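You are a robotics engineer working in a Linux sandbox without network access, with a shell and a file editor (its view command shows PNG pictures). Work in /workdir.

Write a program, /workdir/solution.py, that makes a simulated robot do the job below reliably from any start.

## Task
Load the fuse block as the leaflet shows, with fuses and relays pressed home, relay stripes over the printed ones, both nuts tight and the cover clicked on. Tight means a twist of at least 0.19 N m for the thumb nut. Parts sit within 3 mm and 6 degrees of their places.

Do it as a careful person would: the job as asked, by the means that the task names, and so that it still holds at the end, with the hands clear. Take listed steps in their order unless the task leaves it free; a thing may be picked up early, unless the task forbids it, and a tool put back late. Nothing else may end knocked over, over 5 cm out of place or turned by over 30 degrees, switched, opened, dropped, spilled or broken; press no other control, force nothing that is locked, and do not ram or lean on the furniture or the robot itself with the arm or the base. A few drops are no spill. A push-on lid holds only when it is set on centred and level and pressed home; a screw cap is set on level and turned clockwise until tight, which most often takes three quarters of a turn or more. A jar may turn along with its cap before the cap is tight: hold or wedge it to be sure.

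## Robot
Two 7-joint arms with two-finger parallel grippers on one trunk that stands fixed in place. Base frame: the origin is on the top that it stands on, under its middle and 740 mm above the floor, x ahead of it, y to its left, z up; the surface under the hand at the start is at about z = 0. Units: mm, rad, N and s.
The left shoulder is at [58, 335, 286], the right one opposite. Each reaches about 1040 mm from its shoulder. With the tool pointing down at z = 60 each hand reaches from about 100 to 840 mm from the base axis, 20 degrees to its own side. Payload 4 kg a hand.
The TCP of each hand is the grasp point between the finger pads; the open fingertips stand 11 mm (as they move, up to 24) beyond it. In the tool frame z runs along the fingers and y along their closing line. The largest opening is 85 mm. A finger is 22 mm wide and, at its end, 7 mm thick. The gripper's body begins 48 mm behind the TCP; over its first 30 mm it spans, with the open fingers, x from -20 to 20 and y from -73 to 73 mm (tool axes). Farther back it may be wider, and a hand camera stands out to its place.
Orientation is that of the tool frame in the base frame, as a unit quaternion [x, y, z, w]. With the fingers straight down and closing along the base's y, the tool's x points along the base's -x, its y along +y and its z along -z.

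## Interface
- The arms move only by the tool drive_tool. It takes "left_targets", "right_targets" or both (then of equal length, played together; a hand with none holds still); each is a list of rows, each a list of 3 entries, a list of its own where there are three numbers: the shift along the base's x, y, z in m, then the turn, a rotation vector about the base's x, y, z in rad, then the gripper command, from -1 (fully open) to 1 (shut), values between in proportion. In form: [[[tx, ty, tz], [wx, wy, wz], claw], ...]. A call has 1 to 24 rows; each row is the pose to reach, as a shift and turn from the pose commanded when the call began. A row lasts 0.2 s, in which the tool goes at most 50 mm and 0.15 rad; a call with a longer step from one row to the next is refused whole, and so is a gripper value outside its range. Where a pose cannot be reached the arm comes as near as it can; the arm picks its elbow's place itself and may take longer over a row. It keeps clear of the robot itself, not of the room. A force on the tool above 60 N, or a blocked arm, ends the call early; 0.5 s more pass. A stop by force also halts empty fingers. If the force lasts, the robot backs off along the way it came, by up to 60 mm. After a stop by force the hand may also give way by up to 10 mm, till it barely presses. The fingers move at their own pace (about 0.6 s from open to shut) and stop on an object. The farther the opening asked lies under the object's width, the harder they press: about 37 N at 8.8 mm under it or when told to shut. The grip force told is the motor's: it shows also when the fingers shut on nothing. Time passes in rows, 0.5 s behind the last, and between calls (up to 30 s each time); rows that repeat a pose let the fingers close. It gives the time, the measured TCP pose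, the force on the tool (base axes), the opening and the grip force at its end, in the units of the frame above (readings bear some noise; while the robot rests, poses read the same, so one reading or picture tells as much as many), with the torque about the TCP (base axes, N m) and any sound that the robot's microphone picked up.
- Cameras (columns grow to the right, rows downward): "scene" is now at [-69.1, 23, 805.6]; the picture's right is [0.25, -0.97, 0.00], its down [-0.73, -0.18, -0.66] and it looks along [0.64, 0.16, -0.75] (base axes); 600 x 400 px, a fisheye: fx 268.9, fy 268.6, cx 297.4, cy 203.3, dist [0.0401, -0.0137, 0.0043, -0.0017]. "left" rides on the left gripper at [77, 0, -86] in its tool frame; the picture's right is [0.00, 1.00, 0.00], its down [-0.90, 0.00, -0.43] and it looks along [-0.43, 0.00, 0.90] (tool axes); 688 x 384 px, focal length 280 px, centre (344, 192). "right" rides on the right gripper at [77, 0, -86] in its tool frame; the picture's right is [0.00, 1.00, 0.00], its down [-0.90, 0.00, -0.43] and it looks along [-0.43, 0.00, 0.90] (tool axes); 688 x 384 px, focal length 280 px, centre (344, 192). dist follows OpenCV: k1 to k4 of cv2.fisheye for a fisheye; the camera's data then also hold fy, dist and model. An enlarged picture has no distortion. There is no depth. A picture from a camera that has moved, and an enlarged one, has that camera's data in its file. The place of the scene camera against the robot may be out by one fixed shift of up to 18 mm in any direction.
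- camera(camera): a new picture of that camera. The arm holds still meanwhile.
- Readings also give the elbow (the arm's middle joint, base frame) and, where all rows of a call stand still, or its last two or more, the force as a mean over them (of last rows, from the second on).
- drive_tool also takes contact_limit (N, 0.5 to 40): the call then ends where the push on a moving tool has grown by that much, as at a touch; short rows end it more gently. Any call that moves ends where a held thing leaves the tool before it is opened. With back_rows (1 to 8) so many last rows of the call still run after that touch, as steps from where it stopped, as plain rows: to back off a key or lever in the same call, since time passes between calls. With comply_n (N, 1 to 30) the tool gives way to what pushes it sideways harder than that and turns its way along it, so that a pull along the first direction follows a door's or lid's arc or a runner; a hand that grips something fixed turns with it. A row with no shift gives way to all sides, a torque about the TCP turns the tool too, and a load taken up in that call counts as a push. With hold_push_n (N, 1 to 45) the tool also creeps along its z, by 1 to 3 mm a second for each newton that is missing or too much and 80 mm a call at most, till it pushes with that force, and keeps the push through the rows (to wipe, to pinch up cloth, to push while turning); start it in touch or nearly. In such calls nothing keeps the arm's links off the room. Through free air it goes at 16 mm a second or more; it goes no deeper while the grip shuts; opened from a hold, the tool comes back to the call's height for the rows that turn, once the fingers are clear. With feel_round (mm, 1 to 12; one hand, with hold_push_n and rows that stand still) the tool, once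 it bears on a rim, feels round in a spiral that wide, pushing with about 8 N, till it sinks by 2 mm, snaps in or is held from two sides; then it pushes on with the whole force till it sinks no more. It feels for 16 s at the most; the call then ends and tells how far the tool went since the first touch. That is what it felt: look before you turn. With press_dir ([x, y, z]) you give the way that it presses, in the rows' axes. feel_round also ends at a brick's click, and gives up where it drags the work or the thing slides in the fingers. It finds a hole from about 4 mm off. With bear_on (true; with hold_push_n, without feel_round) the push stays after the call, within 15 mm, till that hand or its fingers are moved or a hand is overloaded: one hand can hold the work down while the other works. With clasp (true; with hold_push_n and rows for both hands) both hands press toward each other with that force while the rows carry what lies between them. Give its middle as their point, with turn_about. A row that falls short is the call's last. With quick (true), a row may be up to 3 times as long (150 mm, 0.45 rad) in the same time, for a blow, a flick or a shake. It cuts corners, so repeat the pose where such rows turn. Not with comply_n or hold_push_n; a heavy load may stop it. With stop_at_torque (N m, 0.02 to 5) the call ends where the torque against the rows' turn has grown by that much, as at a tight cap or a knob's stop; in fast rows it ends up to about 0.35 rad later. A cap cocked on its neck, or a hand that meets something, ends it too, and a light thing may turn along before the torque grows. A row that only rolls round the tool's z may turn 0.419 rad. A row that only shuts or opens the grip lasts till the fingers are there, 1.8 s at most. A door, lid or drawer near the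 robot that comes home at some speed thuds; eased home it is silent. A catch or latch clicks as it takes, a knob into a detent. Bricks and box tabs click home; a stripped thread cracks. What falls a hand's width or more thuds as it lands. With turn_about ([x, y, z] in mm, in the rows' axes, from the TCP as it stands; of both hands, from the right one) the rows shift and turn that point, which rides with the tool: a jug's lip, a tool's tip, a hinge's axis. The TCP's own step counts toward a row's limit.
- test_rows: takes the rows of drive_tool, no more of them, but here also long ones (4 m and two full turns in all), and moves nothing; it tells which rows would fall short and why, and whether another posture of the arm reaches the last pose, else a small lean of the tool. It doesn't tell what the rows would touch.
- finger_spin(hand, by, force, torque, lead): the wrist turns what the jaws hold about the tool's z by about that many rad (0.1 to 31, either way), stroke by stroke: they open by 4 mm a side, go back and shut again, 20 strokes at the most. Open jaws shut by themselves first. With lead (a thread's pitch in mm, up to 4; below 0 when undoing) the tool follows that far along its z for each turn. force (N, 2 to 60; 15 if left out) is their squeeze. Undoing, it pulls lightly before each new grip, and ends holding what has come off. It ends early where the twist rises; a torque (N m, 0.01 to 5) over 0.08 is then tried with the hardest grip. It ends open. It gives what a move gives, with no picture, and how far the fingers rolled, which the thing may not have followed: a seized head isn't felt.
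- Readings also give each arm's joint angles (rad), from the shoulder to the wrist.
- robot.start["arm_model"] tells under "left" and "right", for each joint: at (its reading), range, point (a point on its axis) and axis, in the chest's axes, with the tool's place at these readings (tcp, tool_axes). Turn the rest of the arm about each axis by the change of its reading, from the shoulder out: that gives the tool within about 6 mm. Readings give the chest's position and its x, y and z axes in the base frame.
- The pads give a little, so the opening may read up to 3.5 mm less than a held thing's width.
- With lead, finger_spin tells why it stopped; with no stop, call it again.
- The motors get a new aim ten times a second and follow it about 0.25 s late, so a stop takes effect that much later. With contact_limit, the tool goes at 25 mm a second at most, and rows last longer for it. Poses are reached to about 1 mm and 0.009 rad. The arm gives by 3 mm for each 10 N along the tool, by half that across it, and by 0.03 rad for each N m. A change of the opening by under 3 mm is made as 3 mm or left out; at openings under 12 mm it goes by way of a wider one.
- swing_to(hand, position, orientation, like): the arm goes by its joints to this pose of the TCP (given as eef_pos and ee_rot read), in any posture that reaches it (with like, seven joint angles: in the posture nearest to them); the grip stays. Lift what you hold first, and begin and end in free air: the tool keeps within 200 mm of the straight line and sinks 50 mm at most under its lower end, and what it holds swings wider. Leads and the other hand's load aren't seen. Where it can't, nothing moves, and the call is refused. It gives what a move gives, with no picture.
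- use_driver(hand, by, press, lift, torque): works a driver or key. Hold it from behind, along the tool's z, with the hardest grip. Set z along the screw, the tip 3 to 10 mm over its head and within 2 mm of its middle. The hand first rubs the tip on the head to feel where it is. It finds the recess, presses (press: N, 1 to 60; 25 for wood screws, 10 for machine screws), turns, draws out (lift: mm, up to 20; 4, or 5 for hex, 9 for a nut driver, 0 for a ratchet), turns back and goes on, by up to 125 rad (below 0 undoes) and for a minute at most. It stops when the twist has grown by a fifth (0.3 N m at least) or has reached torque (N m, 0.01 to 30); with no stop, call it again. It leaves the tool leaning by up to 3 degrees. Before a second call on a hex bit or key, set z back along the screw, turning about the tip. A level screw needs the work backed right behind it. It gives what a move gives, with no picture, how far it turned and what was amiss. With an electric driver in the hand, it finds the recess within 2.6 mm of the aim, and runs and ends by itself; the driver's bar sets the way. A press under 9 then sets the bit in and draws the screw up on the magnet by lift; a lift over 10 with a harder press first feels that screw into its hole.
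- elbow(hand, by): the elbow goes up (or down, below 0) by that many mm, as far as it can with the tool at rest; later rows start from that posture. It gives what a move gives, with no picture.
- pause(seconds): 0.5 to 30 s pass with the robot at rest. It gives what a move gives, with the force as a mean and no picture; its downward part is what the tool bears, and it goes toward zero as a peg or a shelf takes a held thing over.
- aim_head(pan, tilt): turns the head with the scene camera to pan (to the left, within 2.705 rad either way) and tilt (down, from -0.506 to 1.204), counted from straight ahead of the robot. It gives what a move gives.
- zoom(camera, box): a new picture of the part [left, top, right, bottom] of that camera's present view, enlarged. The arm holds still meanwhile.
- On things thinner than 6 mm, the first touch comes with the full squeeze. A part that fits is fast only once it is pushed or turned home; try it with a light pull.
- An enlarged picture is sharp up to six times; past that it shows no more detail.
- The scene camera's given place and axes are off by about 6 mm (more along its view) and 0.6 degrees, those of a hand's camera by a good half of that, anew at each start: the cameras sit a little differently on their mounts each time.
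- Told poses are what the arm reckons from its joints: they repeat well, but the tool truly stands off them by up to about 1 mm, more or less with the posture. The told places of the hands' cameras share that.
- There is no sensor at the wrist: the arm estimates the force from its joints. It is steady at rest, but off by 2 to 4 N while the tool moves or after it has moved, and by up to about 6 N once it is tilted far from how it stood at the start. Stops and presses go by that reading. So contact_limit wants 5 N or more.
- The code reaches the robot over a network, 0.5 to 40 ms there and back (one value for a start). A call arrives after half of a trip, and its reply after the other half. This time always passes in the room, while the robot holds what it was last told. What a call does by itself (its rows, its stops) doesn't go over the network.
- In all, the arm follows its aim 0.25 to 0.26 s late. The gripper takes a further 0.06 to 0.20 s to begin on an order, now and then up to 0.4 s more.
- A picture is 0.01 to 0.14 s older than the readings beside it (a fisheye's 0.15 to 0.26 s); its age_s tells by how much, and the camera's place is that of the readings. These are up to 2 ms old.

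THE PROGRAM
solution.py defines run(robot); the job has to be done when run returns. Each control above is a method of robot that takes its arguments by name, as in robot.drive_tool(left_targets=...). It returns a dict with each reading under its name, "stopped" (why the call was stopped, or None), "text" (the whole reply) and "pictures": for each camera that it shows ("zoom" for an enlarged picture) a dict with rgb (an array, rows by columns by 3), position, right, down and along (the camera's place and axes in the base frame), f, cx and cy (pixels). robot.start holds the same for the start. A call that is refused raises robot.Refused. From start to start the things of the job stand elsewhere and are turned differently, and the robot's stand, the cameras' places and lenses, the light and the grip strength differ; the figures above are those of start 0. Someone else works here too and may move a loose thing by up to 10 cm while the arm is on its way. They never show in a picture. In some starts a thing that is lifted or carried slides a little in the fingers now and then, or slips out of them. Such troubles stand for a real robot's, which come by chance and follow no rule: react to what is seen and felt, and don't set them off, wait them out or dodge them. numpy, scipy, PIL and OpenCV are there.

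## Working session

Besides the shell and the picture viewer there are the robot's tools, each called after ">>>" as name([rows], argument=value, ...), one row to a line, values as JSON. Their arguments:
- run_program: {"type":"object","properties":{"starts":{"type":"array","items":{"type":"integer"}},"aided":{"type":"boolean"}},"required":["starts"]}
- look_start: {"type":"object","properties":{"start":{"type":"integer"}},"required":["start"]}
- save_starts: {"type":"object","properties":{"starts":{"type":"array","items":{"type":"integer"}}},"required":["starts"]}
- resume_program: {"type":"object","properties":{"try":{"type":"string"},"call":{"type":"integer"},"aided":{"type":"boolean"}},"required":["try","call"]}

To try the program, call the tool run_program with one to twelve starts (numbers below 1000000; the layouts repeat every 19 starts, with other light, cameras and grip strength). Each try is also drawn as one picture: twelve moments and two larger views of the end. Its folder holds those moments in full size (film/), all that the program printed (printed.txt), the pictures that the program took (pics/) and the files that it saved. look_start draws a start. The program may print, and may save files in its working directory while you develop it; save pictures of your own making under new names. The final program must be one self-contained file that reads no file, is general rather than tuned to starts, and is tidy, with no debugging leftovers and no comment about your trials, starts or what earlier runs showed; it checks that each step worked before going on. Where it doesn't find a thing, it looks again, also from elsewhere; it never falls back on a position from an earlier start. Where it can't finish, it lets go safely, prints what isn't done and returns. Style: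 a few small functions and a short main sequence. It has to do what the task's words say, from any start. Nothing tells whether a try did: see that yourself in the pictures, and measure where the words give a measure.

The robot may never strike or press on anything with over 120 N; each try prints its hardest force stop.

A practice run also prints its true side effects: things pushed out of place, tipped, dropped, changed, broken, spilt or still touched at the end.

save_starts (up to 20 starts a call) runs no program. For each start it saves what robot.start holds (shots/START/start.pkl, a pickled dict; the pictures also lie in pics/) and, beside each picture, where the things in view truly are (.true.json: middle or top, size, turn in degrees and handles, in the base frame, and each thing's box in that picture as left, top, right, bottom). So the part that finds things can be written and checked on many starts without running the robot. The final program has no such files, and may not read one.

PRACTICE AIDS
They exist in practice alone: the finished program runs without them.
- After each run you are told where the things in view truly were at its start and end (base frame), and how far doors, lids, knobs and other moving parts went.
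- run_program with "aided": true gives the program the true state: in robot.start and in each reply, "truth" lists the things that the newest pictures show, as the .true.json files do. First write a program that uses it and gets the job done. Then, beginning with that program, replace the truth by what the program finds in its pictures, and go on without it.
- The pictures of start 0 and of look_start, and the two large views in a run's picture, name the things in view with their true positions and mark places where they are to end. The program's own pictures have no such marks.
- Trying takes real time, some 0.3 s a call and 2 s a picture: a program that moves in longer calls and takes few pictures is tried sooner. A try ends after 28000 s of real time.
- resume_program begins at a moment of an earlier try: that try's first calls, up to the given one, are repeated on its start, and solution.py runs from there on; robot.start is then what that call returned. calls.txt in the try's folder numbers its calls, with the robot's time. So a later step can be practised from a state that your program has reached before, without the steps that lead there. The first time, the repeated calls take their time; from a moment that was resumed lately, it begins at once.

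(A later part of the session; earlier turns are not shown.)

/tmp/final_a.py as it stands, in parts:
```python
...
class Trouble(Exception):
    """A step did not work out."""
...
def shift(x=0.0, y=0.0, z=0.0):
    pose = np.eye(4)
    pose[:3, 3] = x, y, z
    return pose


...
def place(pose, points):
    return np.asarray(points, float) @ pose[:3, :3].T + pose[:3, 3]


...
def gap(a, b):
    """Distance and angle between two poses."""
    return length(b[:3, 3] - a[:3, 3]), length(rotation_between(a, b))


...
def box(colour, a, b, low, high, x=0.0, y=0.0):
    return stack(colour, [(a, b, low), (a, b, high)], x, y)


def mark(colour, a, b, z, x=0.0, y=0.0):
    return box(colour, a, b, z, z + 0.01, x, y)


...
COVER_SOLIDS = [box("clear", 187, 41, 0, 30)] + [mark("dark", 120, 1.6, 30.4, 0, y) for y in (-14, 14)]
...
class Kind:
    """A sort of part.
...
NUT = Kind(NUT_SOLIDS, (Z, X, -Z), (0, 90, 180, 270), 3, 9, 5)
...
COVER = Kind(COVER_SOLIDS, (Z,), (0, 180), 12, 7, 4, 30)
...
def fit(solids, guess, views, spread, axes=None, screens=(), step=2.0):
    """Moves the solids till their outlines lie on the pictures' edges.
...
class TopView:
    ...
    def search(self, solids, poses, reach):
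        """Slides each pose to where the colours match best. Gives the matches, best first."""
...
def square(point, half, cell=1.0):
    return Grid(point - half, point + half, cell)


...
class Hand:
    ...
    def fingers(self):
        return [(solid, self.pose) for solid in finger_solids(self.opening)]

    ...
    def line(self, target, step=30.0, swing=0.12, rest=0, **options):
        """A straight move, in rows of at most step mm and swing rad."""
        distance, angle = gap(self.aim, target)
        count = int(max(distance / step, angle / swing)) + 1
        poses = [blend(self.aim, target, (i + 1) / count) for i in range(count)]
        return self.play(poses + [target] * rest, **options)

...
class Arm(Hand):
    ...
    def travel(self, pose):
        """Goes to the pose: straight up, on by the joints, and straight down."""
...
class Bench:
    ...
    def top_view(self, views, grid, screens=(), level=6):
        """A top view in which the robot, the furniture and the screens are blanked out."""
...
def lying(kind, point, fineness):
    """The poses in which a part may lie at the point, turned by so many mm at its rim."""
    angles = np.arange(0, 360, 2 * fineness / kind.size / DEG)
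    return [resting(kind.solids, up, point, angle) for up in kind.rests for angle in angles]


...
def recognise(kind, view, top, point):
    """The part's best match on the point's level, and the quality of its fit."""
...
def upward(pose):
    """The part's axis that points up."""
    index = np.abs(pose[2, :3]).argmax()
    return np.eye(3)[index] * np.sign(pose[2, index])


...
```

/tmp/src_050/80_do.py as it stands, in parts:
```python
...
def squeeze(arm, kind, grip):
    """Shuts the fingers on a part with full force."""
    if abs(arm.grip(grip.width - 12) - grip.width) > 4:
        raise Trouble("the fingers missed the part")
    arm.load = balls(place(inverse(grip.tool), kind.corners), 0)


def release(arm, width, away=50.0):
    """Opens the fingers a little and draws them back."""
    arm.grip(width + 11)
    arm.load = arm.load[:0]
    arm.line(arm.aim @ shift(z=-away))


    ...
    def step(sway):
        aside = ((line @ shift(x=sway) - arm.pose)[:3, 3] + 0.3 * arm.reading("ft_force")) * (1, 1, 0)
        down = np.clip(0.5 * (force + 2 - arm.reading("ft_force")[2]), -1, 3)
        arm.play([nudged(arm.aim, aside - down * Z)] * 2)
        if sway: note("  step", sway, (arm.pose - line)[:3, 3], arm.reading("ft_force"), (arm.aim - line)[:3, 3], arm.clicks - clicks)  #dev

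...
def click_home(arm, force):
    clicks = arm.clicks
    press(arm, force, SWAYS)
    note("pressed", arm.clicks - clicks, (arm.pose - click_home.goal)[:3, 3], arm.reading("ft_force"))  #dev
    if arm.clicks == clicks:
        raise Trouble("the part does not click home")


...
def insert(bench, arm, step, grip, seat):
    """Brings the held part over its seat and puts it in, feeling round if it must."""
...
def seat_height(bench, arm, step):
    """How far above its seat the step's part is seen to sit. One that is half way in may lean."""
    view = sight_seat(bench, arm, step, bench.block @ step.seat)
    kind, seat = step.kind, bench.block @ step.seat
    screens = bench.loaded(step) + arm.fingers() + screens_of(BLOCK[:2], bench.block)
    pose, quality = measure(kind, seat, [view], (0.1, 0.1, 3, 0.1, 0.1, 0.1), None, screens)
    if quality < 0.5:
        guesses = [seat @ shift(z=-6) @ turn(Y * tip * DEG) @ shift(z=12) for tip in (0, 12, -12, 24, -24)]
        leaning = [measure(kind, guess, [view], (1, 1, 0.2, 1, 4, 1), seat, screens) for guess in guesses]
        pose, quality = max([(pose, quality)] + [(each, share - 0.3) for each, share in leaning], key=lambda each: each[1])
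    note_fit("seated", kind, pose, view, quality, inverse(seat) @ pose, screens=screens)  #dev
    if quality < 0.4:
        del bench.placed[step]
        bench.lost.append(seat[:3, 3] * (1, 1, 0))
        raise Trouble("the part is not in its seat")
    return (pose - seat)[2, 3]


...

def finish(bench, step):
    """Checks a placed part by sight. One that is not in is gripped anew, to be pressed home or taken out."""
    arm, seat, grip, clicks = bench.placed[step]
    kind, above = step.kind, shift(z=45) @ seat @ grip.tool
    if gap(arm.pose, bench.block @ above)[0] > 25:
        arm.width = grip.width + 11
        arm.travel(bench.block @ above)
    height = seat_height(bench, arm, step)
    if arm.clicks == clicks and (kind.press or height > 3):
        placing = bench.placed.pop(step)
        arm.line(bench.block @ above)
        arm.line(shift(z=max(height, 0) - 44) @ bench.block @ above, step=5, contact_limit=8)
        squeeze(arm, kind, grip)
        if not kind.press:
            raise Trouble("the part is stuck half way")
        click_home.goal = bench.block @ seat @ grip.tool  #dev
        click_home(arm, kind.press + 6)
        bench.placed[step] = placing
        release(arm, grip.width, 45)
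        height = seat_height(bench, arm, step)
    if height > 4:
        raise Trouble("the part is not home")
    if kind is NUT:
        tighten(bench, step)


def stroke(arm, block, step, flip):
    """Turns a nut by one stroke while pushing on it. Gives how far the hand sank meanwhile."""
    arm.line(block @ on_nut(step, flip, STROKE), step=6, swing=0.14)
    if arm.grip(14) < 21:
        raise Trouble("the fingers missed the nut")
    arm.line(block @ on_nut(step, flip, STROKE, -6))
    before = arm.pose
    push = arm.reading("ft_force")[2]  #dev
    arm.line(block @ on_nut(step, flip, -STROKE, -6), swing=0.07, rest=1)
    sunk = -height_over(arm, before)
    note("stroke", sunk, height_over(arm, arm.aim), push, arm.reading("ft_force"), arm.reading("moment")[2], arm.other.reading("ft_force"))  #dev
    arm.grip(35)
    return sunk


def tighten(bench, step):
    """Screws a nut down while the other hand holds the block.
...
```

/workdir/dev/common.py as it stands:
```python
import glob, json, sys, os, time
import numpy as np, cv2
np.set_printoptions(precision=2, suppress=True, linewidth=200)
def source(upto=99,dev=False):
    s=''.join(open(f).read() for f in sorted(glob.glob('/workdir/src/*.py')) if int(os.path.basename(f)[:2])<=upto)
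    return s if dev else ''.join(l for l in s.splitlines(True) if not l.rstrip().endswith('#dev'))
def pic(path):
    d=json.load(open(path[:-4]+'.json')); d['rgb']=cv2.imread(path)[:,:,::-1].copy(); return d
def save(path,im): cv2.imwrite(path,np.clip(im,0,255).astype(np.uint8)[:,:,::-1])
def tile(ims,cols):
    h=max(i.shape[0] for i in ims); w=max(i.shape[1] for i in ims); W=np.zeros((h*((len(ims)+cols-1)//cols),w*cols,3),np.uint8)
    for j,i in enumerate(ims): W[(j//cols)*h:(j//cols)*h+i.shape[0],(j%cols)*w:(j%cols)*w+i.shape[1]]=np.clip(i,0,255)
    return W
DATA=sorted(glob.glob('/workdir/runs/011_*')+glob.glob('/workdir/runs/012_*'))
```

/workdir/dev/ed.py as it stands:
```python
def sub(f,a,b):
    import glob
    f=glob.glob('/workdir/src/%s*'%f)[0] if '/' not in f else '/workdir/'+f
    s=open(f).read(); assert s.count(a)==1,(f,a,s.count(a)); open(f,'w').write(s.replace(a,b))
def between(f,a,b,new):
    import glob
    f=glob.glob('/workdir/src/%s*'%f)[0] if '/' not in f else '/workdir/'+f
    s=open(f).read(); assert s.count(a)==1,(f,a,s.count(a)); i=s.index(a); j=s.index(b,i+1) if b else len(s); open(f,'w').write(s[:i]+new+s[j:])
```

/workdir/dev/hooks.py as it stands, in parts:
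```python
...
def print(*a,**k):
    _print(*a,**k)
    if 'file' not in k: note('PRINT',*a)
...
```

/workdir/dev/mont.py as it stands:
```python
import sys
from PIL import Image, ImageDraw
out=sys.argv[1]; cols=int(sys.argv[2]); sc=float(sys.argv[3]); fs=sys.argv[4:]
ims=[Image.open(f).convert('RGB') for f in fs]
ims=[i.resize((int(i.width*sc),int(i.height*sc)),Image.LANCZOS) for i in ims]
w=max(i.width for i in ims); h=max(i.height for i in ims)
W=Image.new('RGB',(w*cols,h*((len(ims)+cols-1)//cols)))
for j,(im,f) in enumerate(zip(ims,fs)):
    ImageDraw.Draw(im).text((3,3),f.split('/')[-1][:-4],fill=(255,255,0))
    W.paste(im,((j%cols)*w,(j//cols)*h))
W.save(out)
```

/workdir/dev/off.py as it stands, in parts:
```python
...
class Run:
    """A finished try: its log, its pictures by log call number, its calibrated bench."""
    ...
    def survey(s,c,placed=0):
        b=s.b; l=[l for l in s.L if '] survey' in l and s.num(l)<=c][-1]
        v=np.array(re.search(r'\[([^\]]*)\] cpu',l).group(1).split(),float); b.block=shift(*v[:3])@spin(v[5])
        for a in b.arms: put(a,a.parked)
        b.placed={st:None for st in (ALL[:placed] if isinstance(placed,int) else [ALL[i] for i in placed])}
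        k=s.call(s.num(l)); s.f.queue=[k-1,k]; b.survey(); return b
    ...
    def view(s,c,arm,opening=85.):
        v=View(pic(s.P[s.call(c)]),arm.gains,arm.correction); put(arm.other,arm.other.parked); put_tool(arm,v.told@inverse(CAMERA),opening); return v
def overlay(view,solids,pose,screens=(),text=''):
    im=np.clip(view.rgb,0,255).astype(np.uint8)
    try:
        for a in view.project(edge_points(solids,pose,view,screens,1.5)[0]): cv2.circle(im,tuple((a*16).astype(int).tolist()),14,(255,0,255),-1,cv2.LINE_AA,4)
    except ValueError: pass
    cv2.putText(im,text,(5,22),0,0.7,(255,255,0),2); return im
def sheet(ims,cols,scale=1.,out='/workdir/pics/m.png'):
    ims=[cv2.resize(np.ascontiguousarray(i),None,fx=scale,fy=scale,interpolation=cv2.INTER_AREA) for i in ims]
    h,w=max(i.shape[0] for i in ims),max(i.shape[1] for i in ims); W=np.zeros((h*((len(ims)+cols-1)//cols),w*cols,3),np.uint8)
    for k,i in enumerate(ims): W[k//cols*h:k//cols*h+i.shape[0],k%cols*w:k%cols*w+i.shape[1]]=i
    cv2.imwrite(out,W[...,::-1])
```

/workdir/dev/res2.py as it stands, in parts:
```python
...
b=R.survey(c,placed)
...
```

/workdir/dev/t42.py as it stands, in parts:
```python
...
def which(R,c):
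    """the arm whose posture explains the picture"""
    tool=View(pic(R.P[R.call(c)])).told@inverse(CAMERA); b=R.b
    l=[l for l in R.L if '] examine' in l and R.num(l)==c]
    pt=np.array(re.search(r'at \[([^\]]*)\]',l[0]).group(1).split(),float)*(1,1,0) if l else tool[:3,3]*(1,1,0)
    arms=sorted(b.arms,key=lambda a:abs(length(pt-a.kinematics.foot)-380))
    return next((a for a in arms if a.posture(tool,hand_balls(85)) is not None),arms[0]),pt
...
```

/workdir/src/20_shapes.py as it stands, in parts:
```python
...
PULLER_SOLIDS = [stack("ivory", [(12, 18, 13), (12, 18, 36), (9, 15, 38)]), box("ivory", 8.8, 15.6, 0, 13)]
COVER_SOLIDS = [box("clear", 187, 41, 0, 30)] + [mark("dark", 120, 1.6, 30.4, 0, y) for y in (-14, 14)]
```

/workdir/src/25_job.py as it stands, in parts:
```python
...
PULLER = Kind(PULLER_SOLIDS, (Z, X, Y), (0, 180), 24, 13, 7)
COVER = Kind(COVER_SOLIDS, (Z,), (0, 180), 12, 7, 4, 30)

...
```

```bash
cd /workdir && n=$(grep -n "PLAN cover" runs/050_start81/log.txt | head -1 | cut -d: -f1); tail -n +$((n-3)) runs/050_start81/log.txt | grep -v "survey\|find" | sed 's/  */ /g' | cut -c1-170 | head -50
```

```text
[1990|3477] spots 4321@456,-75 3926@456,-93
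[1994|3485] examine d230 q 0.77 at [455.8 -87.7 15. ] up [0. 0. 1.] 3680.2 0.74772006 True
[1994|3485] PLAN cover right w 41.0 m 6 z [ 0. -0. -1.] landing None
[1997|3500] pick d231 q 0.88 at [456. -84.6 14.9] up [0. 0. 1.] 1 [0. 0. 1.]
[2002|3508] call right swing_to heard: thud | stopped (right hand): the held thing left the tool; the commanded pose is now the measured one
[2002|3508] swing off [ 222.65 -110.22 139.38] [416.9 -76.8 142.5] [ 0.93 0.2 0. 2.29 -0. 0.65 -0.89] [ 0.63 0.49 0.02 1.79 -0.01 0.86 -1.98]
[2002|3508] PRINT cover: stopped (right hand): the held thing left the tool; the commanded pose is now the measured one
[2013|3533] block d233 q 0.78 [-2.4 1.2 -0.5 -0.1 -0.1 -0.6]
[2013|3533] seated d234 q 0.21 at [ 219.7 -108.9 40.9] up [0. 0. 1.] [-0. 0. 6.4 -0. 0. 0. ]
[2013|3533] PRINT cover: the part is not in its seat
[2024|3552] spots 333@538,-63
[2027|3555] examine d236 q 0.41 at [538.7 -62.7 15. ] up [0. 0. 1.] 71.72 0.012823211 False
[2036|3578] spots
[2036|3578] spots 1777@489,-60 1025@490,-80
[2045|3594] examine d237 q 0.34 at [538.1 -30. 15. ] up [0. 0. 1.] 75.61 0.014491318 True
[2048|3602] examine d238 q 0.42 at [537.4 -62.9 15. ] up [0. 0. 1.] 112.09 0.021588547 True
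[2048|3602] spots 1777@489,-60 1025@490,-80
[2051|3612] examine d239 q 0.23 at [550.6 -57.5 15. ] up [0. 0. 1.] 183.45 0.02658274 True
[2054|3620] examine d240 q 0.17 at [535.7 -85.6 15. ] up [0. 0. 1.] 184.97 0.026297553 True
[2058|3634] spots
[2063|3644] spots
[2068|3654] spots
[2071|3657] spots 457@523,-149
[2078|3669] examine d241 q 0.35 at [537.9 -86.6 15. ] up [0. 0. 1.] 17.04 0.003469603 False
[2084|3687] spots
[2091|3703] spots
[2095|3708] spots 160@538,-73
[2098|3712] examine d242 q 0.31 at [537.4 -12.6 15. ] up [0. 0. 1.] -107.64 -0.021932675 True
[2105|3728] spots
[2110|3734] spots
[2115|3740] spots 112@95,152
[2121|3751] examine d243 q 0.03 at [34.6 91.4 15. ] up [0. 0. 1.] -2803.23 -0.5610161 True
[2125|3763] spots
[2130|3770] spots 2084@54,201
[2137|3784] examine d244 q 0.03 at [ -7.8 263.5 15. ] up [0. 0. 1.] -2786.83 -0.38151163 True
[2146|3811] spots
[2149|3814] spots 475@553,-156 331@539,-42
[2157|3829] examine d245 q 0.37 at [538.2 -94.9 15. ] up [0. 0. 1.] 20.3 0.0034908487 False
[2160|3839] examine d246 q 0.19 at [538.3 -77. 15. ] up [0. 0. 1.] 144.23 0.020909412 True
[2169|3863] spots
[2178|3882] spots
[2181|3886] spots 2945@487,-47 1788@500,-83
[2184|3890] examine d247 q 0.52 at [490. -69. 15.] up [0. 0. 1.] 2221.57 0.30923852 True
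[2186|3898] located d248 q 0.42 at [485.1 -68.3 18.8] up [0. 0. 1.] 2134.71 0.29253784 -2.15 0.82 [0.02 0.23 0.97]
[2189|3902] examine d249 q 0.49 at [490.9 -69.6 15.1] up [0. 0. 1.] 1102.64 0.15682055 True
[2196|3922] spots
[2202|3931] spots -680@197,-465
[2205|3934] examine d250 q 0.0 at [ 258.5 -404. 15. ] up [0. 0. 1.] -3322.67 -0.6266005 True
[2210|3948] spots
[2210|3948] PLAN cover right w 41.0 m 6 z [ 0.23 -0.01 -0.97] landing None
```

```bash
cd /workdir && a=runs/050_start80; b=runs/050_start81; python3 dev/mont.py pics/m.png 3 0.75 $a/d211*.jpg $a/d216*.jpg $a/d220*.jpg $a/d221*.jpg $a/d233*.jpg $a/d226*.jpg $b/d236*.jpg $b/d247*.jpg $b/d249*.jpg
```

```text
(no output)
```

View /workdir/pics/m.png

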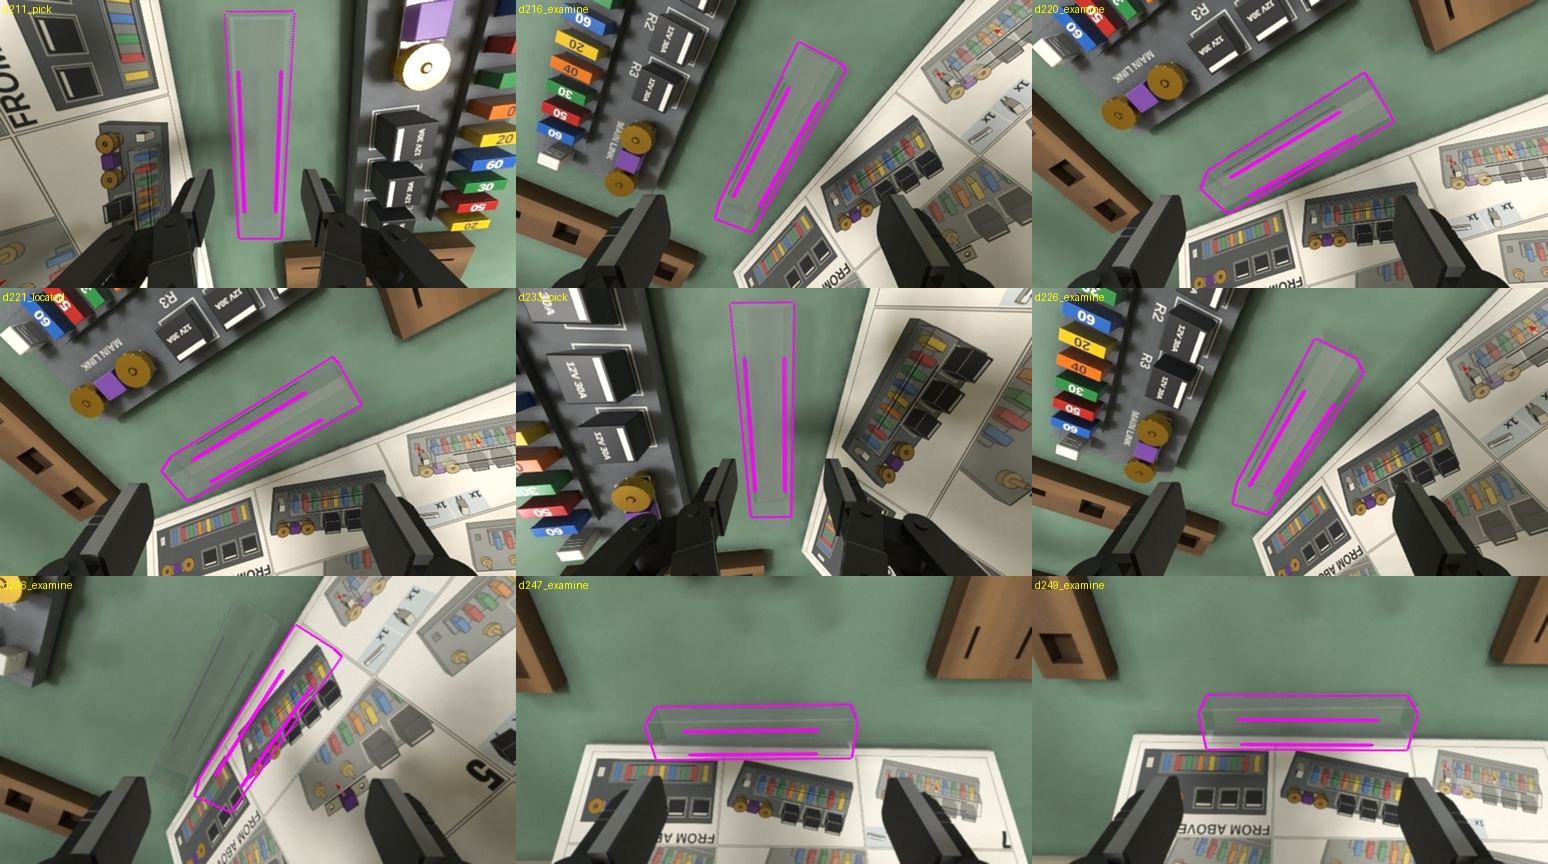

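```bash
cd /workdir && for d in runs/04[0-8]_* runs/050_*; do n=$(grep -c "left the tool" $d/printed.txt); [ $n -gt 0 ] && echo -n "$(basename $d):" && grep "left the tool" $d/printed.txt | sed 's/: stopped in row \([0-9]*\).*/(r\1)/; s/: stopped (.*/(sw)/' | tr '\n' ',' && echo; done 2>/dev/null; ls -d runs/04[0-8]_* runs/050_* | wc -l
```

```text
041_start38:relay 1(r1),
041_start40:yellow fuse 5(sw),
041_start41:yellow fuse 5(sw),yellow fuse 5(sw),
041_start42:yellow fuse 1(sw),blue fuse 9(r6),
041_start45:blue fuse 4(sw),blue fuse 4(r4),blue fuse 9(sw),
041_start46:blue fuse 4(sw),relay 3(sw),nut 1(r14),
041_start50:yellow fuse 1(sw),blue fuse 9(sw),
041_start53:blue fuse 9(r5),
044_start50:blue fuse 9(r6),
045_start49:red fuse 8(r4),
045_start66:yellow fuse 1(r6),green fuse 7(sw),green fuse 7(sw),green fuse 7(sw),main link(sw),nut 1(r4),nut 1(r6),
045_start69:yellow fuse 5(sw),red fuse 8(sw),nut 1(r14),
047_start49:red fuse 8(sw),relay 3(r6),
048_start58:red fuse 2(r3),
048_start61:relay 1(r5),
048_start63:relay 1(sw),main link(sw),
048_start68:blue fuse 9(sw),relay 1(sw),relay 2(r2),
050_start74:green fuse 7(sw),green fuse 7(sw),nut 2(r6),
050_start76:relay 3(sw),
050_start78:nut 2(r4),
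050_start79:yellow fuse 5(r4),
050_start80:blue fuse 4(sw),relay 1(sw),fuse puller(r4),cover(sw),
050_start81:yellow fuse 5(r6),orange fuse 6(sw),relay 1(r5),main link(r3),fuse puller(sw),cover(sw),
050_start84:red fuse 2(sw),blue fuse 4(sw),blue fuse 9(sw),nut 2(r4),
60
```

```bash
cd /workdir && n=$(grep -n "PLAN relay 1" runs/050_start81/log.txt | head -1 | cut -d: -f1); tail -n +$((n-1)) runs/050_start81/log.txt | grep -v "spots\|find\| step " | sed 's/  */ /g; s/the commanded pose is now the measured one//' | cut -c1-150 | head -90
```

```text
[659|1113] examine d088 q 0.77 at [ 171.5 -234.7 13.8] up [1. 0. 0.] 506.78 0.7608161 True
[659|1113] PLAN relay 1 left w 27.7 m 6 z [ 0. -0. -1.] landing None
[662|1128] pick d089 q 0.7 at [ 172. -235.3 13.9] up [1. 0. 0.] 1 [ 1. -0. 0.]
[666|1134] call left drive_tool stopped in row 5 (left hand): the held thing left the tool; 
[666|1134] PRINT relay 1: stopped in row 5 (left hand): the held thing left the tool; 
[674|1151] survey d090 [333.9 -50.4 0. 0. 0. 91.5] cpu 36.94
[682|1165] examine d091 q 0.71 at [ 129.3 -216.9 13.8] up [-0. -1. -0.] 704.41 0.77740604 True
[682|1165] PLAN relay 1 left w 27.7 m 6 z [-0.26 0.03 -0.97] landing (array([ 67., -170., 14.]), array([-0., -1., -0.]))
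[686|1171] pick d092 q 0.7 at [ 128.5 -216.3 13.6] up [-0. -1. -0.] 1 [ 0. -1. 0.]
[702|1195] survey d093 [334. -50.4 0. 0. 0. 91.5] cpu 39.49
[706|1206] examine d094 q 0.7 at [ 80.5 -169.3 13.9] up [-0. -1. -0.] 474.72 0.73920727 True
[706|1206] PLAN relay 1 left w 27.7 m 6 z [ 0. 0. -1.] landing None
[709|1210] pick d095 q 0.84 at [ 81.3 -169.5 13.7] up [-0. -1. -0.] 1 [-0. -1. 0.]
[719|1236] in hand d096 q 0.64 at [ 205.7 -150.8 136.6] up [-0. -1. -0.] [ 0.5 3.1 -0. -1.4 0.3 0.2]
[722|1239] take [-0.01 0.04 0.02]
[733|1265] block d097 q 0.93 [-0.2 1.7 0.5 0.2 -0.1 -0.6]
[733|1265] in hand d098 q 0.58 at [ 306.4 -141.6 83.2] up [0. 0. 1.] [-0.2 0.1 0.5 -0.3 1. -0.1]
[736|1271] call right drive_tool stopped in row 9 (right hand): CONTACT
[738|1272] touch 13.13 [ 1.1 0.39 12.93] [-1.3 -1. 3.3]
[739|1272] block d099 q 0.9 [-0.2 0.3 -0.6 0.3 -0. 0. ]
[739|1272] in hand d100 q 0.76 at [ 304.5 -142.6 45.1] up [0. 0. 1.] [-1.5 0.2 -0. -0.1 -1.1 0.2]
[742|1276] call right drive_tool stopped in row 5 (right hand): CONTACT
[745|1279] touch 11.0 [ 1.16 0.13 10.6 ] [0.1 0.1 1.8]
[746|1284] call right drive_tool the right tool went since the first touch: [-3.0, 0.6, -7.6] | stopped in row 2 (right hand): it sank and bears again
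[746|1284] felt [-1.84 0.63 3. ] [-0.7 -0.4 2. ]
[749|1287] call right drive_tool heard: snap
[750|1288] pressed 1 [-1.54 0.63 -0.9 ] [-0.6 -0.7 2.5]
[753|1290] block d101 q 0.88 [-0.4 0.4 -0.7 0.3 0. -0.1]
[753|1290] seated d102 q 0.34 at [ 302.6 -137.2 39.2] up [0. 0. 1.] [ 4. 0.4 5.5 -0.5 2.4 0.4]
[753|1290] PRINT relay 1: the part is not in its seat
[760|1298] survey d103 [334.3 -50.2 0. 0. 0. 91.4] cpu 44.29
[767|1310] examine d104 q 0.63 at [ 303.3 -144.9 25.1] up [0. 0. 1.] 545.61 0.6171315 False
[769|1312] located d105 q 0.73 at [ 302.5 -140.7 32.9] up [0. 0. 1.] 608.93 0.63709134 7.33 1 [ 0.06 -0.01 1. ]
[769|1312] PLAN relay 1 right w 27.7 m 6 z [ 0.01 0.06 -1. ] landing None
[774|1318] pick d106 q 0.74 at [ 303.6 -141.1 31.3] up [0. 0. 1.] 2 [ 0.09 -0.13 0.99]
[781|1327] block d107 q 0.19 [-0.3 -5.5 1.1 0.1 0.2 -2. ]
[781|1327] PRINT relay 1: the block is no longer there
[785|1338] call right drive_tool stopped in row 6 (right hand): CONTACT
[793|1350] survey d108 [ 288.9 -140.2 0. 0. 0. 1.6] cpu 53.29
[797|1363] block d109 q 0.45 [-3.6 1. 1.4 0.1 0.1 -0.7]
[797|1363] PRINT relay 1: the block is no longer there
[804|1375] survey d110 [ 288.8 -140.2 0. 0. 0. 1.6] cpu 54.98
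[808|1385] block d111 q 0.5 [-3.2 0.5 1.4 -0.2 -0. -0.9]
[808|1385] seated d112 q 0.59 at [ 197.5 -110.2 41.2] up [0. 0. 1.] [ 1.1 0.1 6. -1.1 5.2 -0.3]
[830|1408] pressed 0 [ -0.55 -0.03 -12.01] [-0.1 -0.1 1.8]
[830|1408] PRINT relay 1: the part does not click home
[843|1428] survey d113 [233.1 -81.5 0. 0. 0. 1. ] cpu 56.81
[850|1440] examine d114 q 0.86 at [ 437.2 -214.3 13.8] up [1. 0. 0.] 685.12 0.7755044 True
[850|1440] PLAN relay 1 right w 38.01 m 6 z [ 0. 0. -1.] landing (array([ 530., -363., 14.]), array([1., 0., 0.]))
[854|1453] pick d115 q 0.69 at [ 437. -214.2 13.6] up [1. 0. 0.] 1 [ 1. -0. 0.]
[870|1480] survey d116 [233.2 -81.5 0. 0. 0. 1. ] cpu 59.58
[874|1488] examine d117 q 0.65 at [ 528.9 -352.2 13.8] up [1. 0. 0.] 525.2 0.78717226 True
[876|1491] located d118 q 0.69 at [ 528.4 -352.4 11.7] up [1. 0. 0.] 523.21 0.7969634 -3.2 1 [ 1. 0.04 -0.04]
[876|1491] PLAN relay 1 right w 27.7 m 6 z [ 0.04 -0.04 -1. ] landing None
[881|1507] pick d119 q 0.66 at [ 529. -350.9 11.9] up [1. 0. 0.] 1 [ 1. 0.04 -0.04]
[894|1532] in hand d120 q 0.77 at [ 378.8 -372.8 141.3] up [1. 0. 0.] [ 2.5 -1.1 -0. 0.5 -0.2 0.7]
[897|1536] take [0.03 0.28 0.11]
[905|1560] block d121 q 0.75 [-1.3 2.5 0.2 0. -0.3 -1.1]
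[905|1560] in hand d122 q 0.7 at [142.7 -52.6 82.7] up [0. 0. 1.] [-0.3 1. -0. 0.1 -0.9 0.1]
[907|1562] call left drive_tool stopped in row 6 (left hand): CONTACT
[907|1562] touch 39.1 [ 0.82 -0.8 39.1 ] [-1.6 1.1 3.5]
[907|1562] PRINT relay 1: something lies in the way
[911|1577] call left drive_tool stopped in row 11 (left hand): CONTACT
[919|1590] survey d123 [233.2 -81.5 0. 0. 0. 1. ] cpu 66.79
[933|1620] examine d124 q 0.8 at [169.6 39.3 25. ] up [0. 0. 1.] 618.85 0.66837513 True
[933|1620] PLAN relay 2 left w 27.7 m 6 z [ 0. 0. -1.] landing None
[941|1636] pick d125 q 0.92 at [170.5 41.1 24.6] up [0. 0. 1.] 1 [-0. 0. 1.]
[948|1654] block d126 q 0.88 [-1.8 2.7 -0. 0.1 -0.5 -1.1]
[948|1654] in hand d127 q 0.86 at [184.3 -50.9 83.3] up [0. 0. 1.] [-0.4 1.2 -0.1 0.7 -0.3 0.5]
[951|1660] call left drive_tool stopped in row 11 (left hand): CONTACT
[955|1664] touch 7.89 [-0.43 0.74 4.99] [0.7 2.9 1.3]
[959|1667] call left drive_tool heard: snap
[960|1668] pressed 1 [-1.73 1.14 0.09] [-0.8 1.3 0.5]
[963|1670] block d128 q 0.84 [-2.1 1.1 0.4 0.4 -0.4 0.1]
[963|1670] seated d129 q 0.94 at [181. -47.9 33.1] up [0. 0. 1.] [-0. 0.1 -0.8 -0. 0. -0. ]
[970|1682] survey d130 [230.9 -80.3 0. 0. 0. 1.1] cpu 71.7
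[973|1690] examine d131 q 0.76 at [ 425.8 -318.8 13.8] up [1. 0. 0.] 509.04 0.73741686 True
[973|1690] PLAN relay 3 right w 27.7 m 6 z [-0. -0. -1.] landing None
[976|1701] pick d132 q 0.7 at [ 426.1 -318.5 13.7] up [1. 0. 0.] 1 [ 1. -0. 0.]
[989|1725] in hand d133 q 0.77 at [ 379.6 -371.1 139.4] up [0. 0. 1.] [ 0.4 -0.5 -0. 0.1 1.3 -0.3]
[992|1728] take [0.1 0.23 0.06]
[1000|1753] block d134 q 0.79 [-1.4 3.1 0.2 0.3 -0.3 -0.9]
[1000|1753] in hand d135 q 0.75 at [224.6 -49.4 78.2] up [0. 0. 1.] [ 0. 1. -4.9 -0. -0.2 -0.1]
[1003|1759] call left drive_tool stopped in row 13 (left hand): CONTACT
[1007|1763] touch 4.82 [0.87 0.13 1.62] [ 2.5 -0.3 3.2]
[1011|1766] call left drive_tool heard: snap
[1012|1767] pressed 1 [ 0.17 0.53 -3.38] [-0.3 -0.4 2.1]
[1015|1770] block d136 q 0.81 [ 0.1 -0.2 -0.2 0.3 -0.3 0.2]
[1015|1770] seated d137 q 0.89 at [223.2 -47.6 32.5] up [0. 0. 1.] [-0. 0.1 -1.9 -0. 0. -0. ]
[1021|1778] survey d138 [230.6 -79.7 0. 0. 0. 1.3] cpu 77.35
```

```bash
cd /workdir && b=runs/050_start81; python3 dev/mont.py pics/m.png 3 0.75 $b/d098*.jpg $b/d100*.jpg $b/d101*.jpg $b/d102*.jpg $b/d105*.jpg $b/d106*.jpg $b/d107*.jpg $b/d112*.jpg $b/d129*.jpg
```

```text
(no output)
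```

View /workdir/pics/m.png

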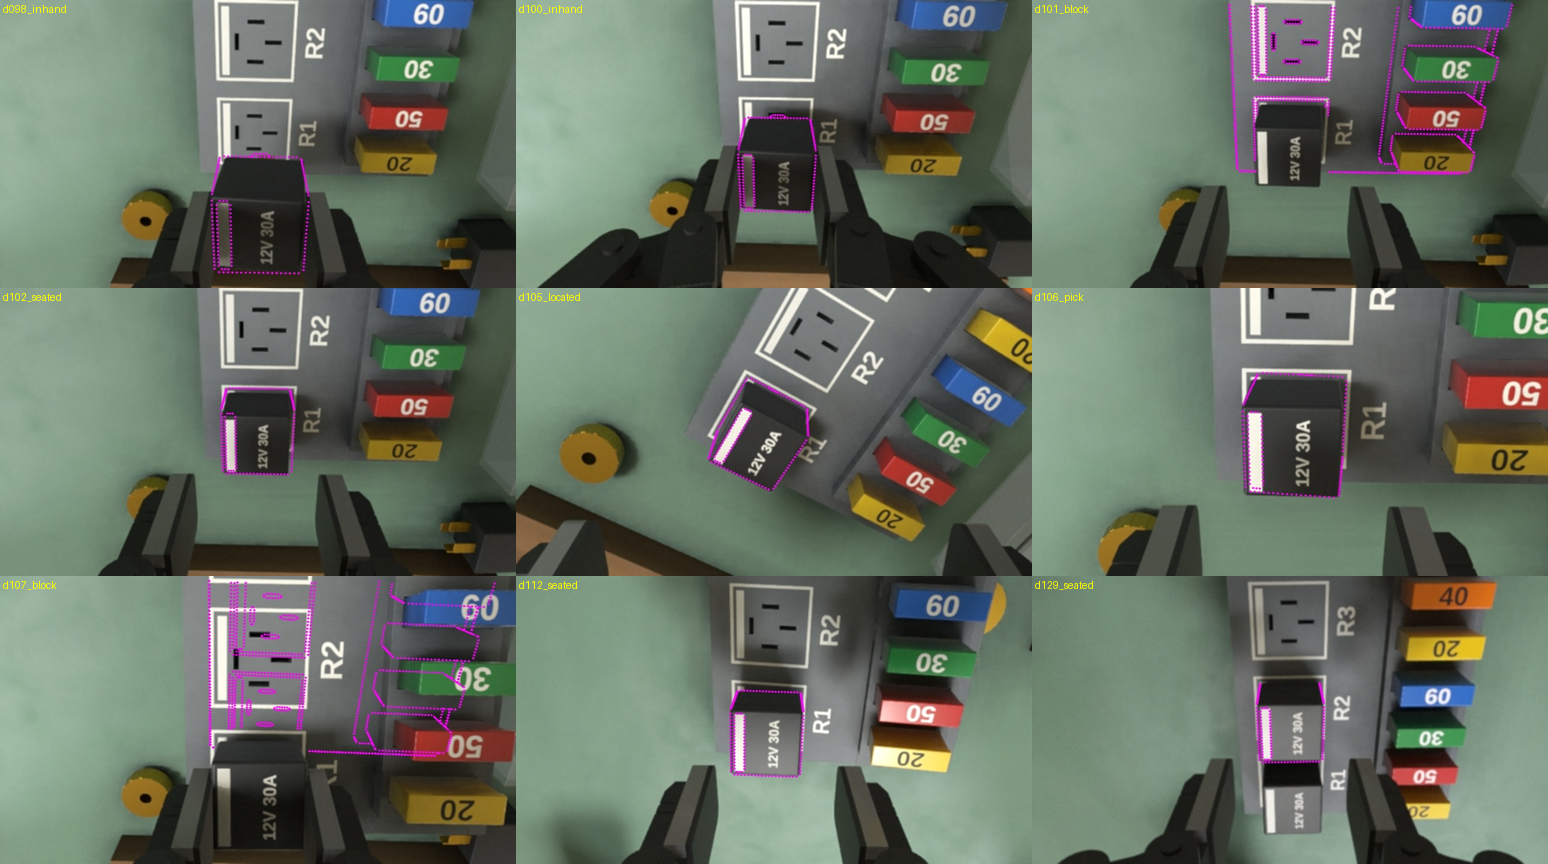

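```bash
cd /workdir && PYTHONPATH=dev python3 - <<'E'
from ed import *
sub('80','share - 0.3)','share - 0.25)')
between('80','def finish(bench, step):','def stroke(','''def finish(bench, step):
    """Checks a placed part by its click, or else by sight.

    One that is not in is gripped anew, to be pressed home or taken out.
    """
    arm, seat, grip, clicks = bench.placed[step]
    kind, above = step.kind, shift(z=45) @ seat @ grip.tool
    if kind.press and arm.clicks > clicks:
        return
    if gap(arm.pose, bench.block @ above)[0] > 25:
        arm.width = grip.width + 11
        arm.travel(bench.block @ above)
    height = seat_height(bench, arm, step)
    if kind.press or height > 3:
        placing = bench.placed.pop(step)
        arm.line(bench.block @ above)
        arm.line(shift(z=max(height, 0) - 44) @ bench.block @ above, step=5, contact_limit=8)
        squeeze(arm, kind, grip)
        if not kind.press:
            raise Trouble("the part is stuck half way")
        click_home.goal = bench.block @ seat @ grip.tool  #dev
        click_home(arm, kind.press + 6)
        bench.placed[step] = placing
        release(arm, grip.width, 45)
    if kind is NUT:
        tighten(bench, step)


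''')
E
sed -n '/^def finish/,/^def stroke/p' src/80_do.py | tail -8; cat dev/res2.py; cat > dev/t61.py <<'E'
import sys; sys.path.insert(0,'/workdir/dev')
from off import *
ims=[]
for r,cs in (('050_start80',(1890,1903,2074,1855)),('050_start81',(2027,2184,2186,2189))):
    R=Run(r)
    for c in cs:
        v=R.view(c,R.b.arms[1]); ims.append(np.clip((v.rgb-60)*2.2,0,255).astype(np.uint8))
sheet(ims,3,0.75)
E
python3 dev/t61.py
```

```text
        click_home(arm, kind.press + 6)
        bench.placed[step] = placing
        release(arm, grip.width, 45)
    if kind is NUT:
        tighten(bench, step)


def stroke(arm, block, step, flip):
# python3 dev/res2.py RUN survey_call placed(list or int) steps(list) : solution for resume_program at that survey
import sys; sys.path.insert(0,'/workdir/dev')
import off,subprocess
from off import *
off.note=lambda *a:None
R=Run(sys.argv[1]); c=max(k for k in R.surveys if k<=int(sys.argv[2])); placed=eval(sys.argv[3]); placed=list(range(placed)) if isinstance(placed,int) else list(placed)
b=R.survey(c,placed)
def plain(x): return {k:plain(v) for k,v in x.items()} if isinstance(x,dict) else np.asarray(x).tolist()
d={k:plain(R.f.start[k]) for k in('arm_model','chest position','chest axes')}
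cal=plain(dict(gains=b.gains,offset=b.offset,block=b.block,arms={a.name:dict(gains=a.gains,correction=a.correction) for a in b.arms}))
open('/workdir/dev/_emb.py','w').write('''
_EMB=%r
_CAL=%r
def run(robot):
    robot.start.update(_EMB); g=np.full((20,20,3),(103,125,104),np.uint8); robot.start['pictures']={n:{'rgb':g} for n in('left','right','scene')}
    b=Bench(_Count(robot)); b.gains,b.offset,b.block=(np.array(_CAL[k]) for k in('gains','offset','block'))
    for a in b.arms: a.gains,a.correction=(np.array(_CAL['arms'][a.name][k]) for k in('gains','correction'))
    ALL=[s for st in STAGES for s in st]; b.seated=[ALL[i] for i in %r]; b.placed={s:None for s in b.seated}
    complete(b,[ALL[i] for i in %s]); let_go(b); print('seated',[s.name for s in b.seated][-6:])
'''%(d,cal,placed,sys.argv[4]))
subprocess.run(['/workdir/dev/mk.sh','_emb.py']); print('resume at call',R.call(c)-2)
find 0.85
find 0.78
```

View /workdir/pics/m.png

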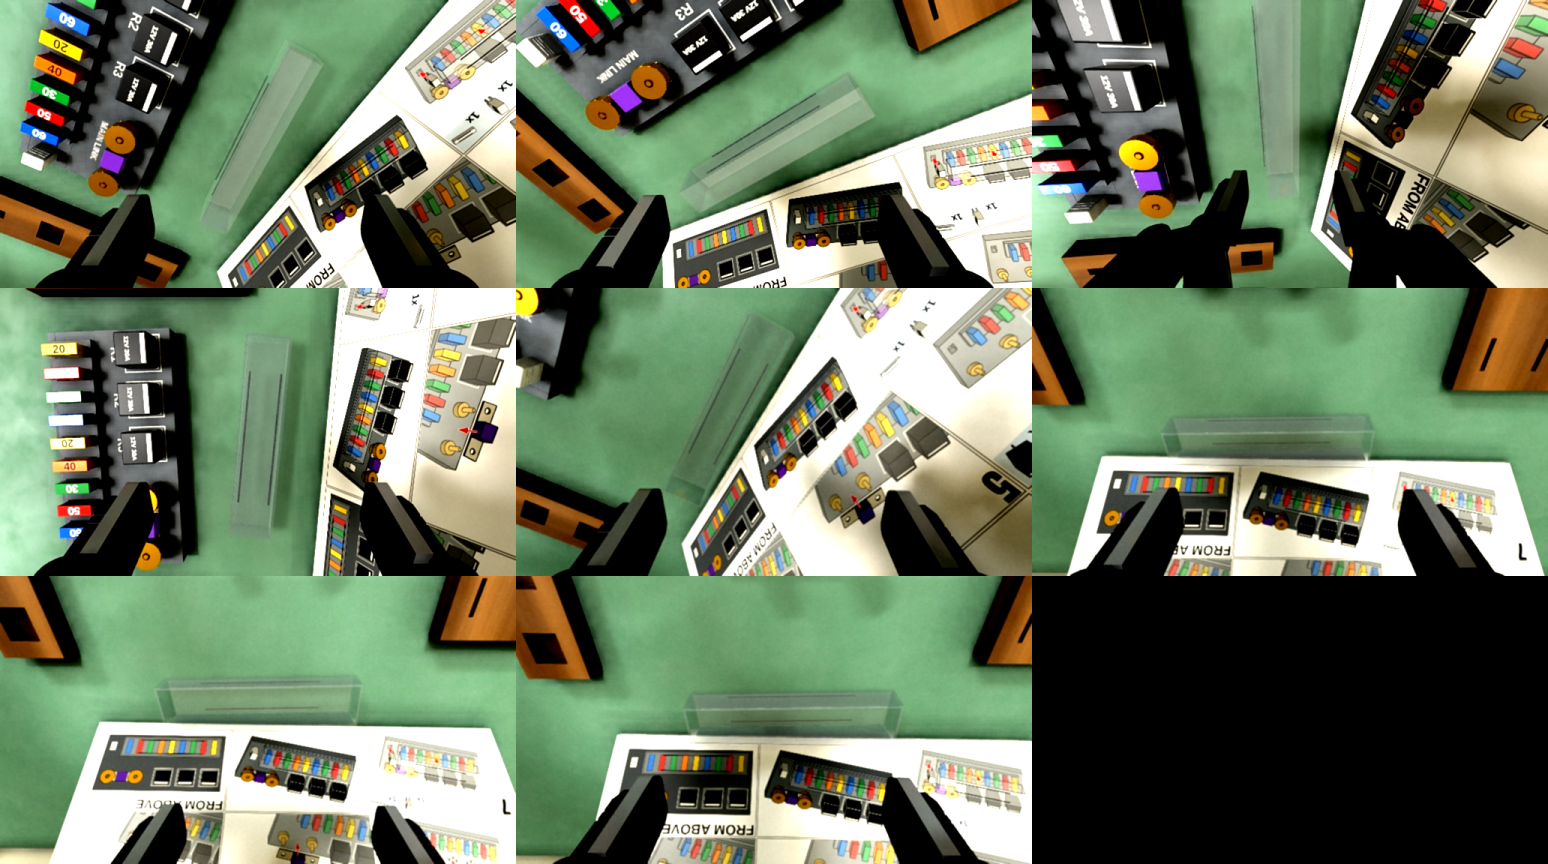

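```bash
cd /workdir && PYTHONPATH=dev python3 - <<'E'
from ed import *
sub('20','[mark("dark", 120, 1.6, 30.4, 0, y) for y in (-14, 14)]','[box("dark", 120, 1.6, 29.6, 30.4, 0, y) for y in (-14, 14)]')
sub('25','COVER = Kind(COVER_SOLIDS, (Z,),','COVER = Kind(COVER_SOLIDS, (Z, Y, -Z),')
E
cat > dev/t62.py <<'E'
import sys,time; sys.path.insert(0,'/workdir/dev')
from off import *
import off
from t42 import which
off.note=lambda *a:None
ims=[]
for r,cs in (('050_start80',(1855,1890,1898,1903,1960,2003,2008)),('050_start81',(1994,2027,2045,2184,2189))):
    R=Run(r)
    for c in cs:
        b=R.survey(c,16); a,pt=which(R,c); v=R.view(c,a)
        top=b.top_view([v],square(pt,70+COVER.size/2),a.fingers()); t=time.time()
        matches=top.search(COVER.solids,lying(COVER,pt,3.5),15+COVER.size/4); out=[]
        for up in COVER.rests:
            for m in [e for e in matches if upward(e.pose)@up>0][:2]:
                pose,q=fit(COVER.solids,m.pose,[v],(1.5,1.5,.3,.5,.5,200/187)); out.append('%s s%d q%.2f'%('ZYU'[[tuple(u) for u in COVER.rests].index(tuple(up))],m.score,q))
        m,q=recognise(COVER,v,top,pt); print(r,c,out,'->',upward(m.pose),round(q,2),round(m.share,2),place(m.pose,COVER.middle).round(),round(time.time()-t,1))
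        ims.append(overlay(v,COVER.solids,m.pose,text='%d q%.2f'%(c,q)))
sheet(ims,4,0.56)
E
python3 dev/t62.py
```

```text
050_start80 1855 ['Z s3854 q0.82', 'Z s3829 q0.82', 'Y s3301 q0.55', 'Y s3259 q0.26', 'U s3881 q0.62', 'U s3878 q0.63'] -> [0. 0. 1.] 0.82 0.79 [444. -52.  15.] 8.4
050_start80 1890 ['Z s2565 q0.26', 'Z s2564 q0.26', 'Y s3459 q0.35', 'Y s3367 q0.33', 'U s2603 q0.28', 'U s2596 q0.29'] -> [0. 1. 0.] 0.35 0.71 [446. -62.  21.] 8.9
050_start80 1898 ['Z s2244 q0.22', 'Z s2243 q0.22', 'Y s3268 q0.63', 'Y s3203 q0.69', 'U s2238 q0.16', 'U s2238 q0.16'] -> [0. 1. 0.] 0.69 0.82 [445. -62.  21.] 8.5
050_start80 1903 ['Z s4032 q0.31', 'Z s4027 q0.31', 'Y s4631 q0.79', 'Y s4505 q0.79', 'U s4252 q0.48', 'U s4251 q0.48'] -> [0. 1. 0.] 0.79 0.8 [444. -62.  21.] 9.3
050_start80 1960 ['Z s2183 q0.25', 'Z s2177 q0.25', 'Y s2966 q0.76', 'Y s2926 q0.75', 'U s2208 q0.28', 'U s2206 q0.16'] -> [0. 1. 0.] 0.76 0.64 [445. -61.  20.] 8.5
050_start80 2003 ['Z s3010 q0.27', 'Z s3004 q0.28', 'Y s3598 q0.36', 'Y s3498 q0.37', 'U s3059 q0.24', 'U s3056 q0.25'] -> [0. 1. 0.] 0.37 0.64 [445. -64.  20.] 9.4
050_start80 2008 ['Z s2920 q0.30', 'Z s2905 q0.30', 'Y s3564 q0.43', 'Y s3466 q0.43', 'U s2969 q0.24', 'U s2961 q0.25'] -> [0. 1. 0.] 0.43 0.63 [445. -64.  20.] 9.3
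050_start81 1994 ['Z s3705 q0.78', 'Z s3688 q0.78', 'Y s3293 q0.44', 'Y s3244 q0.40', 'U s3807 q0.62', 'U s3805 q0.62'] -> [0. 0. 1.] 0.78 0.76 [456. -85.  15.] 7.9
050_start81 2027 ['Z s117 q0.44', 'Z s116 q0.39', 'Y s116 q0.45', 'Y s102 q0.54', 'U s117 q0.47', 'U s116 q0.47'] -> [0. 1. 0.] 0.45 0.02 [533. -80.  21.] 8.7
050_start81 2045 ['Z s80 q0.37', 'Z s76 q0.35', 'Y s88 q0.40', 'Y s88 q0.41', 'U s80 q0.47', 'U s76 q0.35'] -> [0. 0. 1.] 0.37 0.02 [538. -27.  15.] 8.3
050_start81 2184 ['Z s2225 q0.54', 'Z s2214 q0.53', 'Y s2238 q0.35', 'Y s2151 q0.33', 'U s2334 q0.28', 'U s2328 q0.27'] -> [0. 0. 1.] 0.54 0.3 [490. -67.  15.] 9.5
050_start81 2189 ['Z s1278 q0.47', 'Z s1271 q0.39', 'Y s1156 q0.46', 'Y s1148 q0.32', 'U s1264 q0.62', 'U s1258 q0.60'] -> [-0. -0. -1.] 0.62 0.15 [485. -69.  15.] 8.8
```

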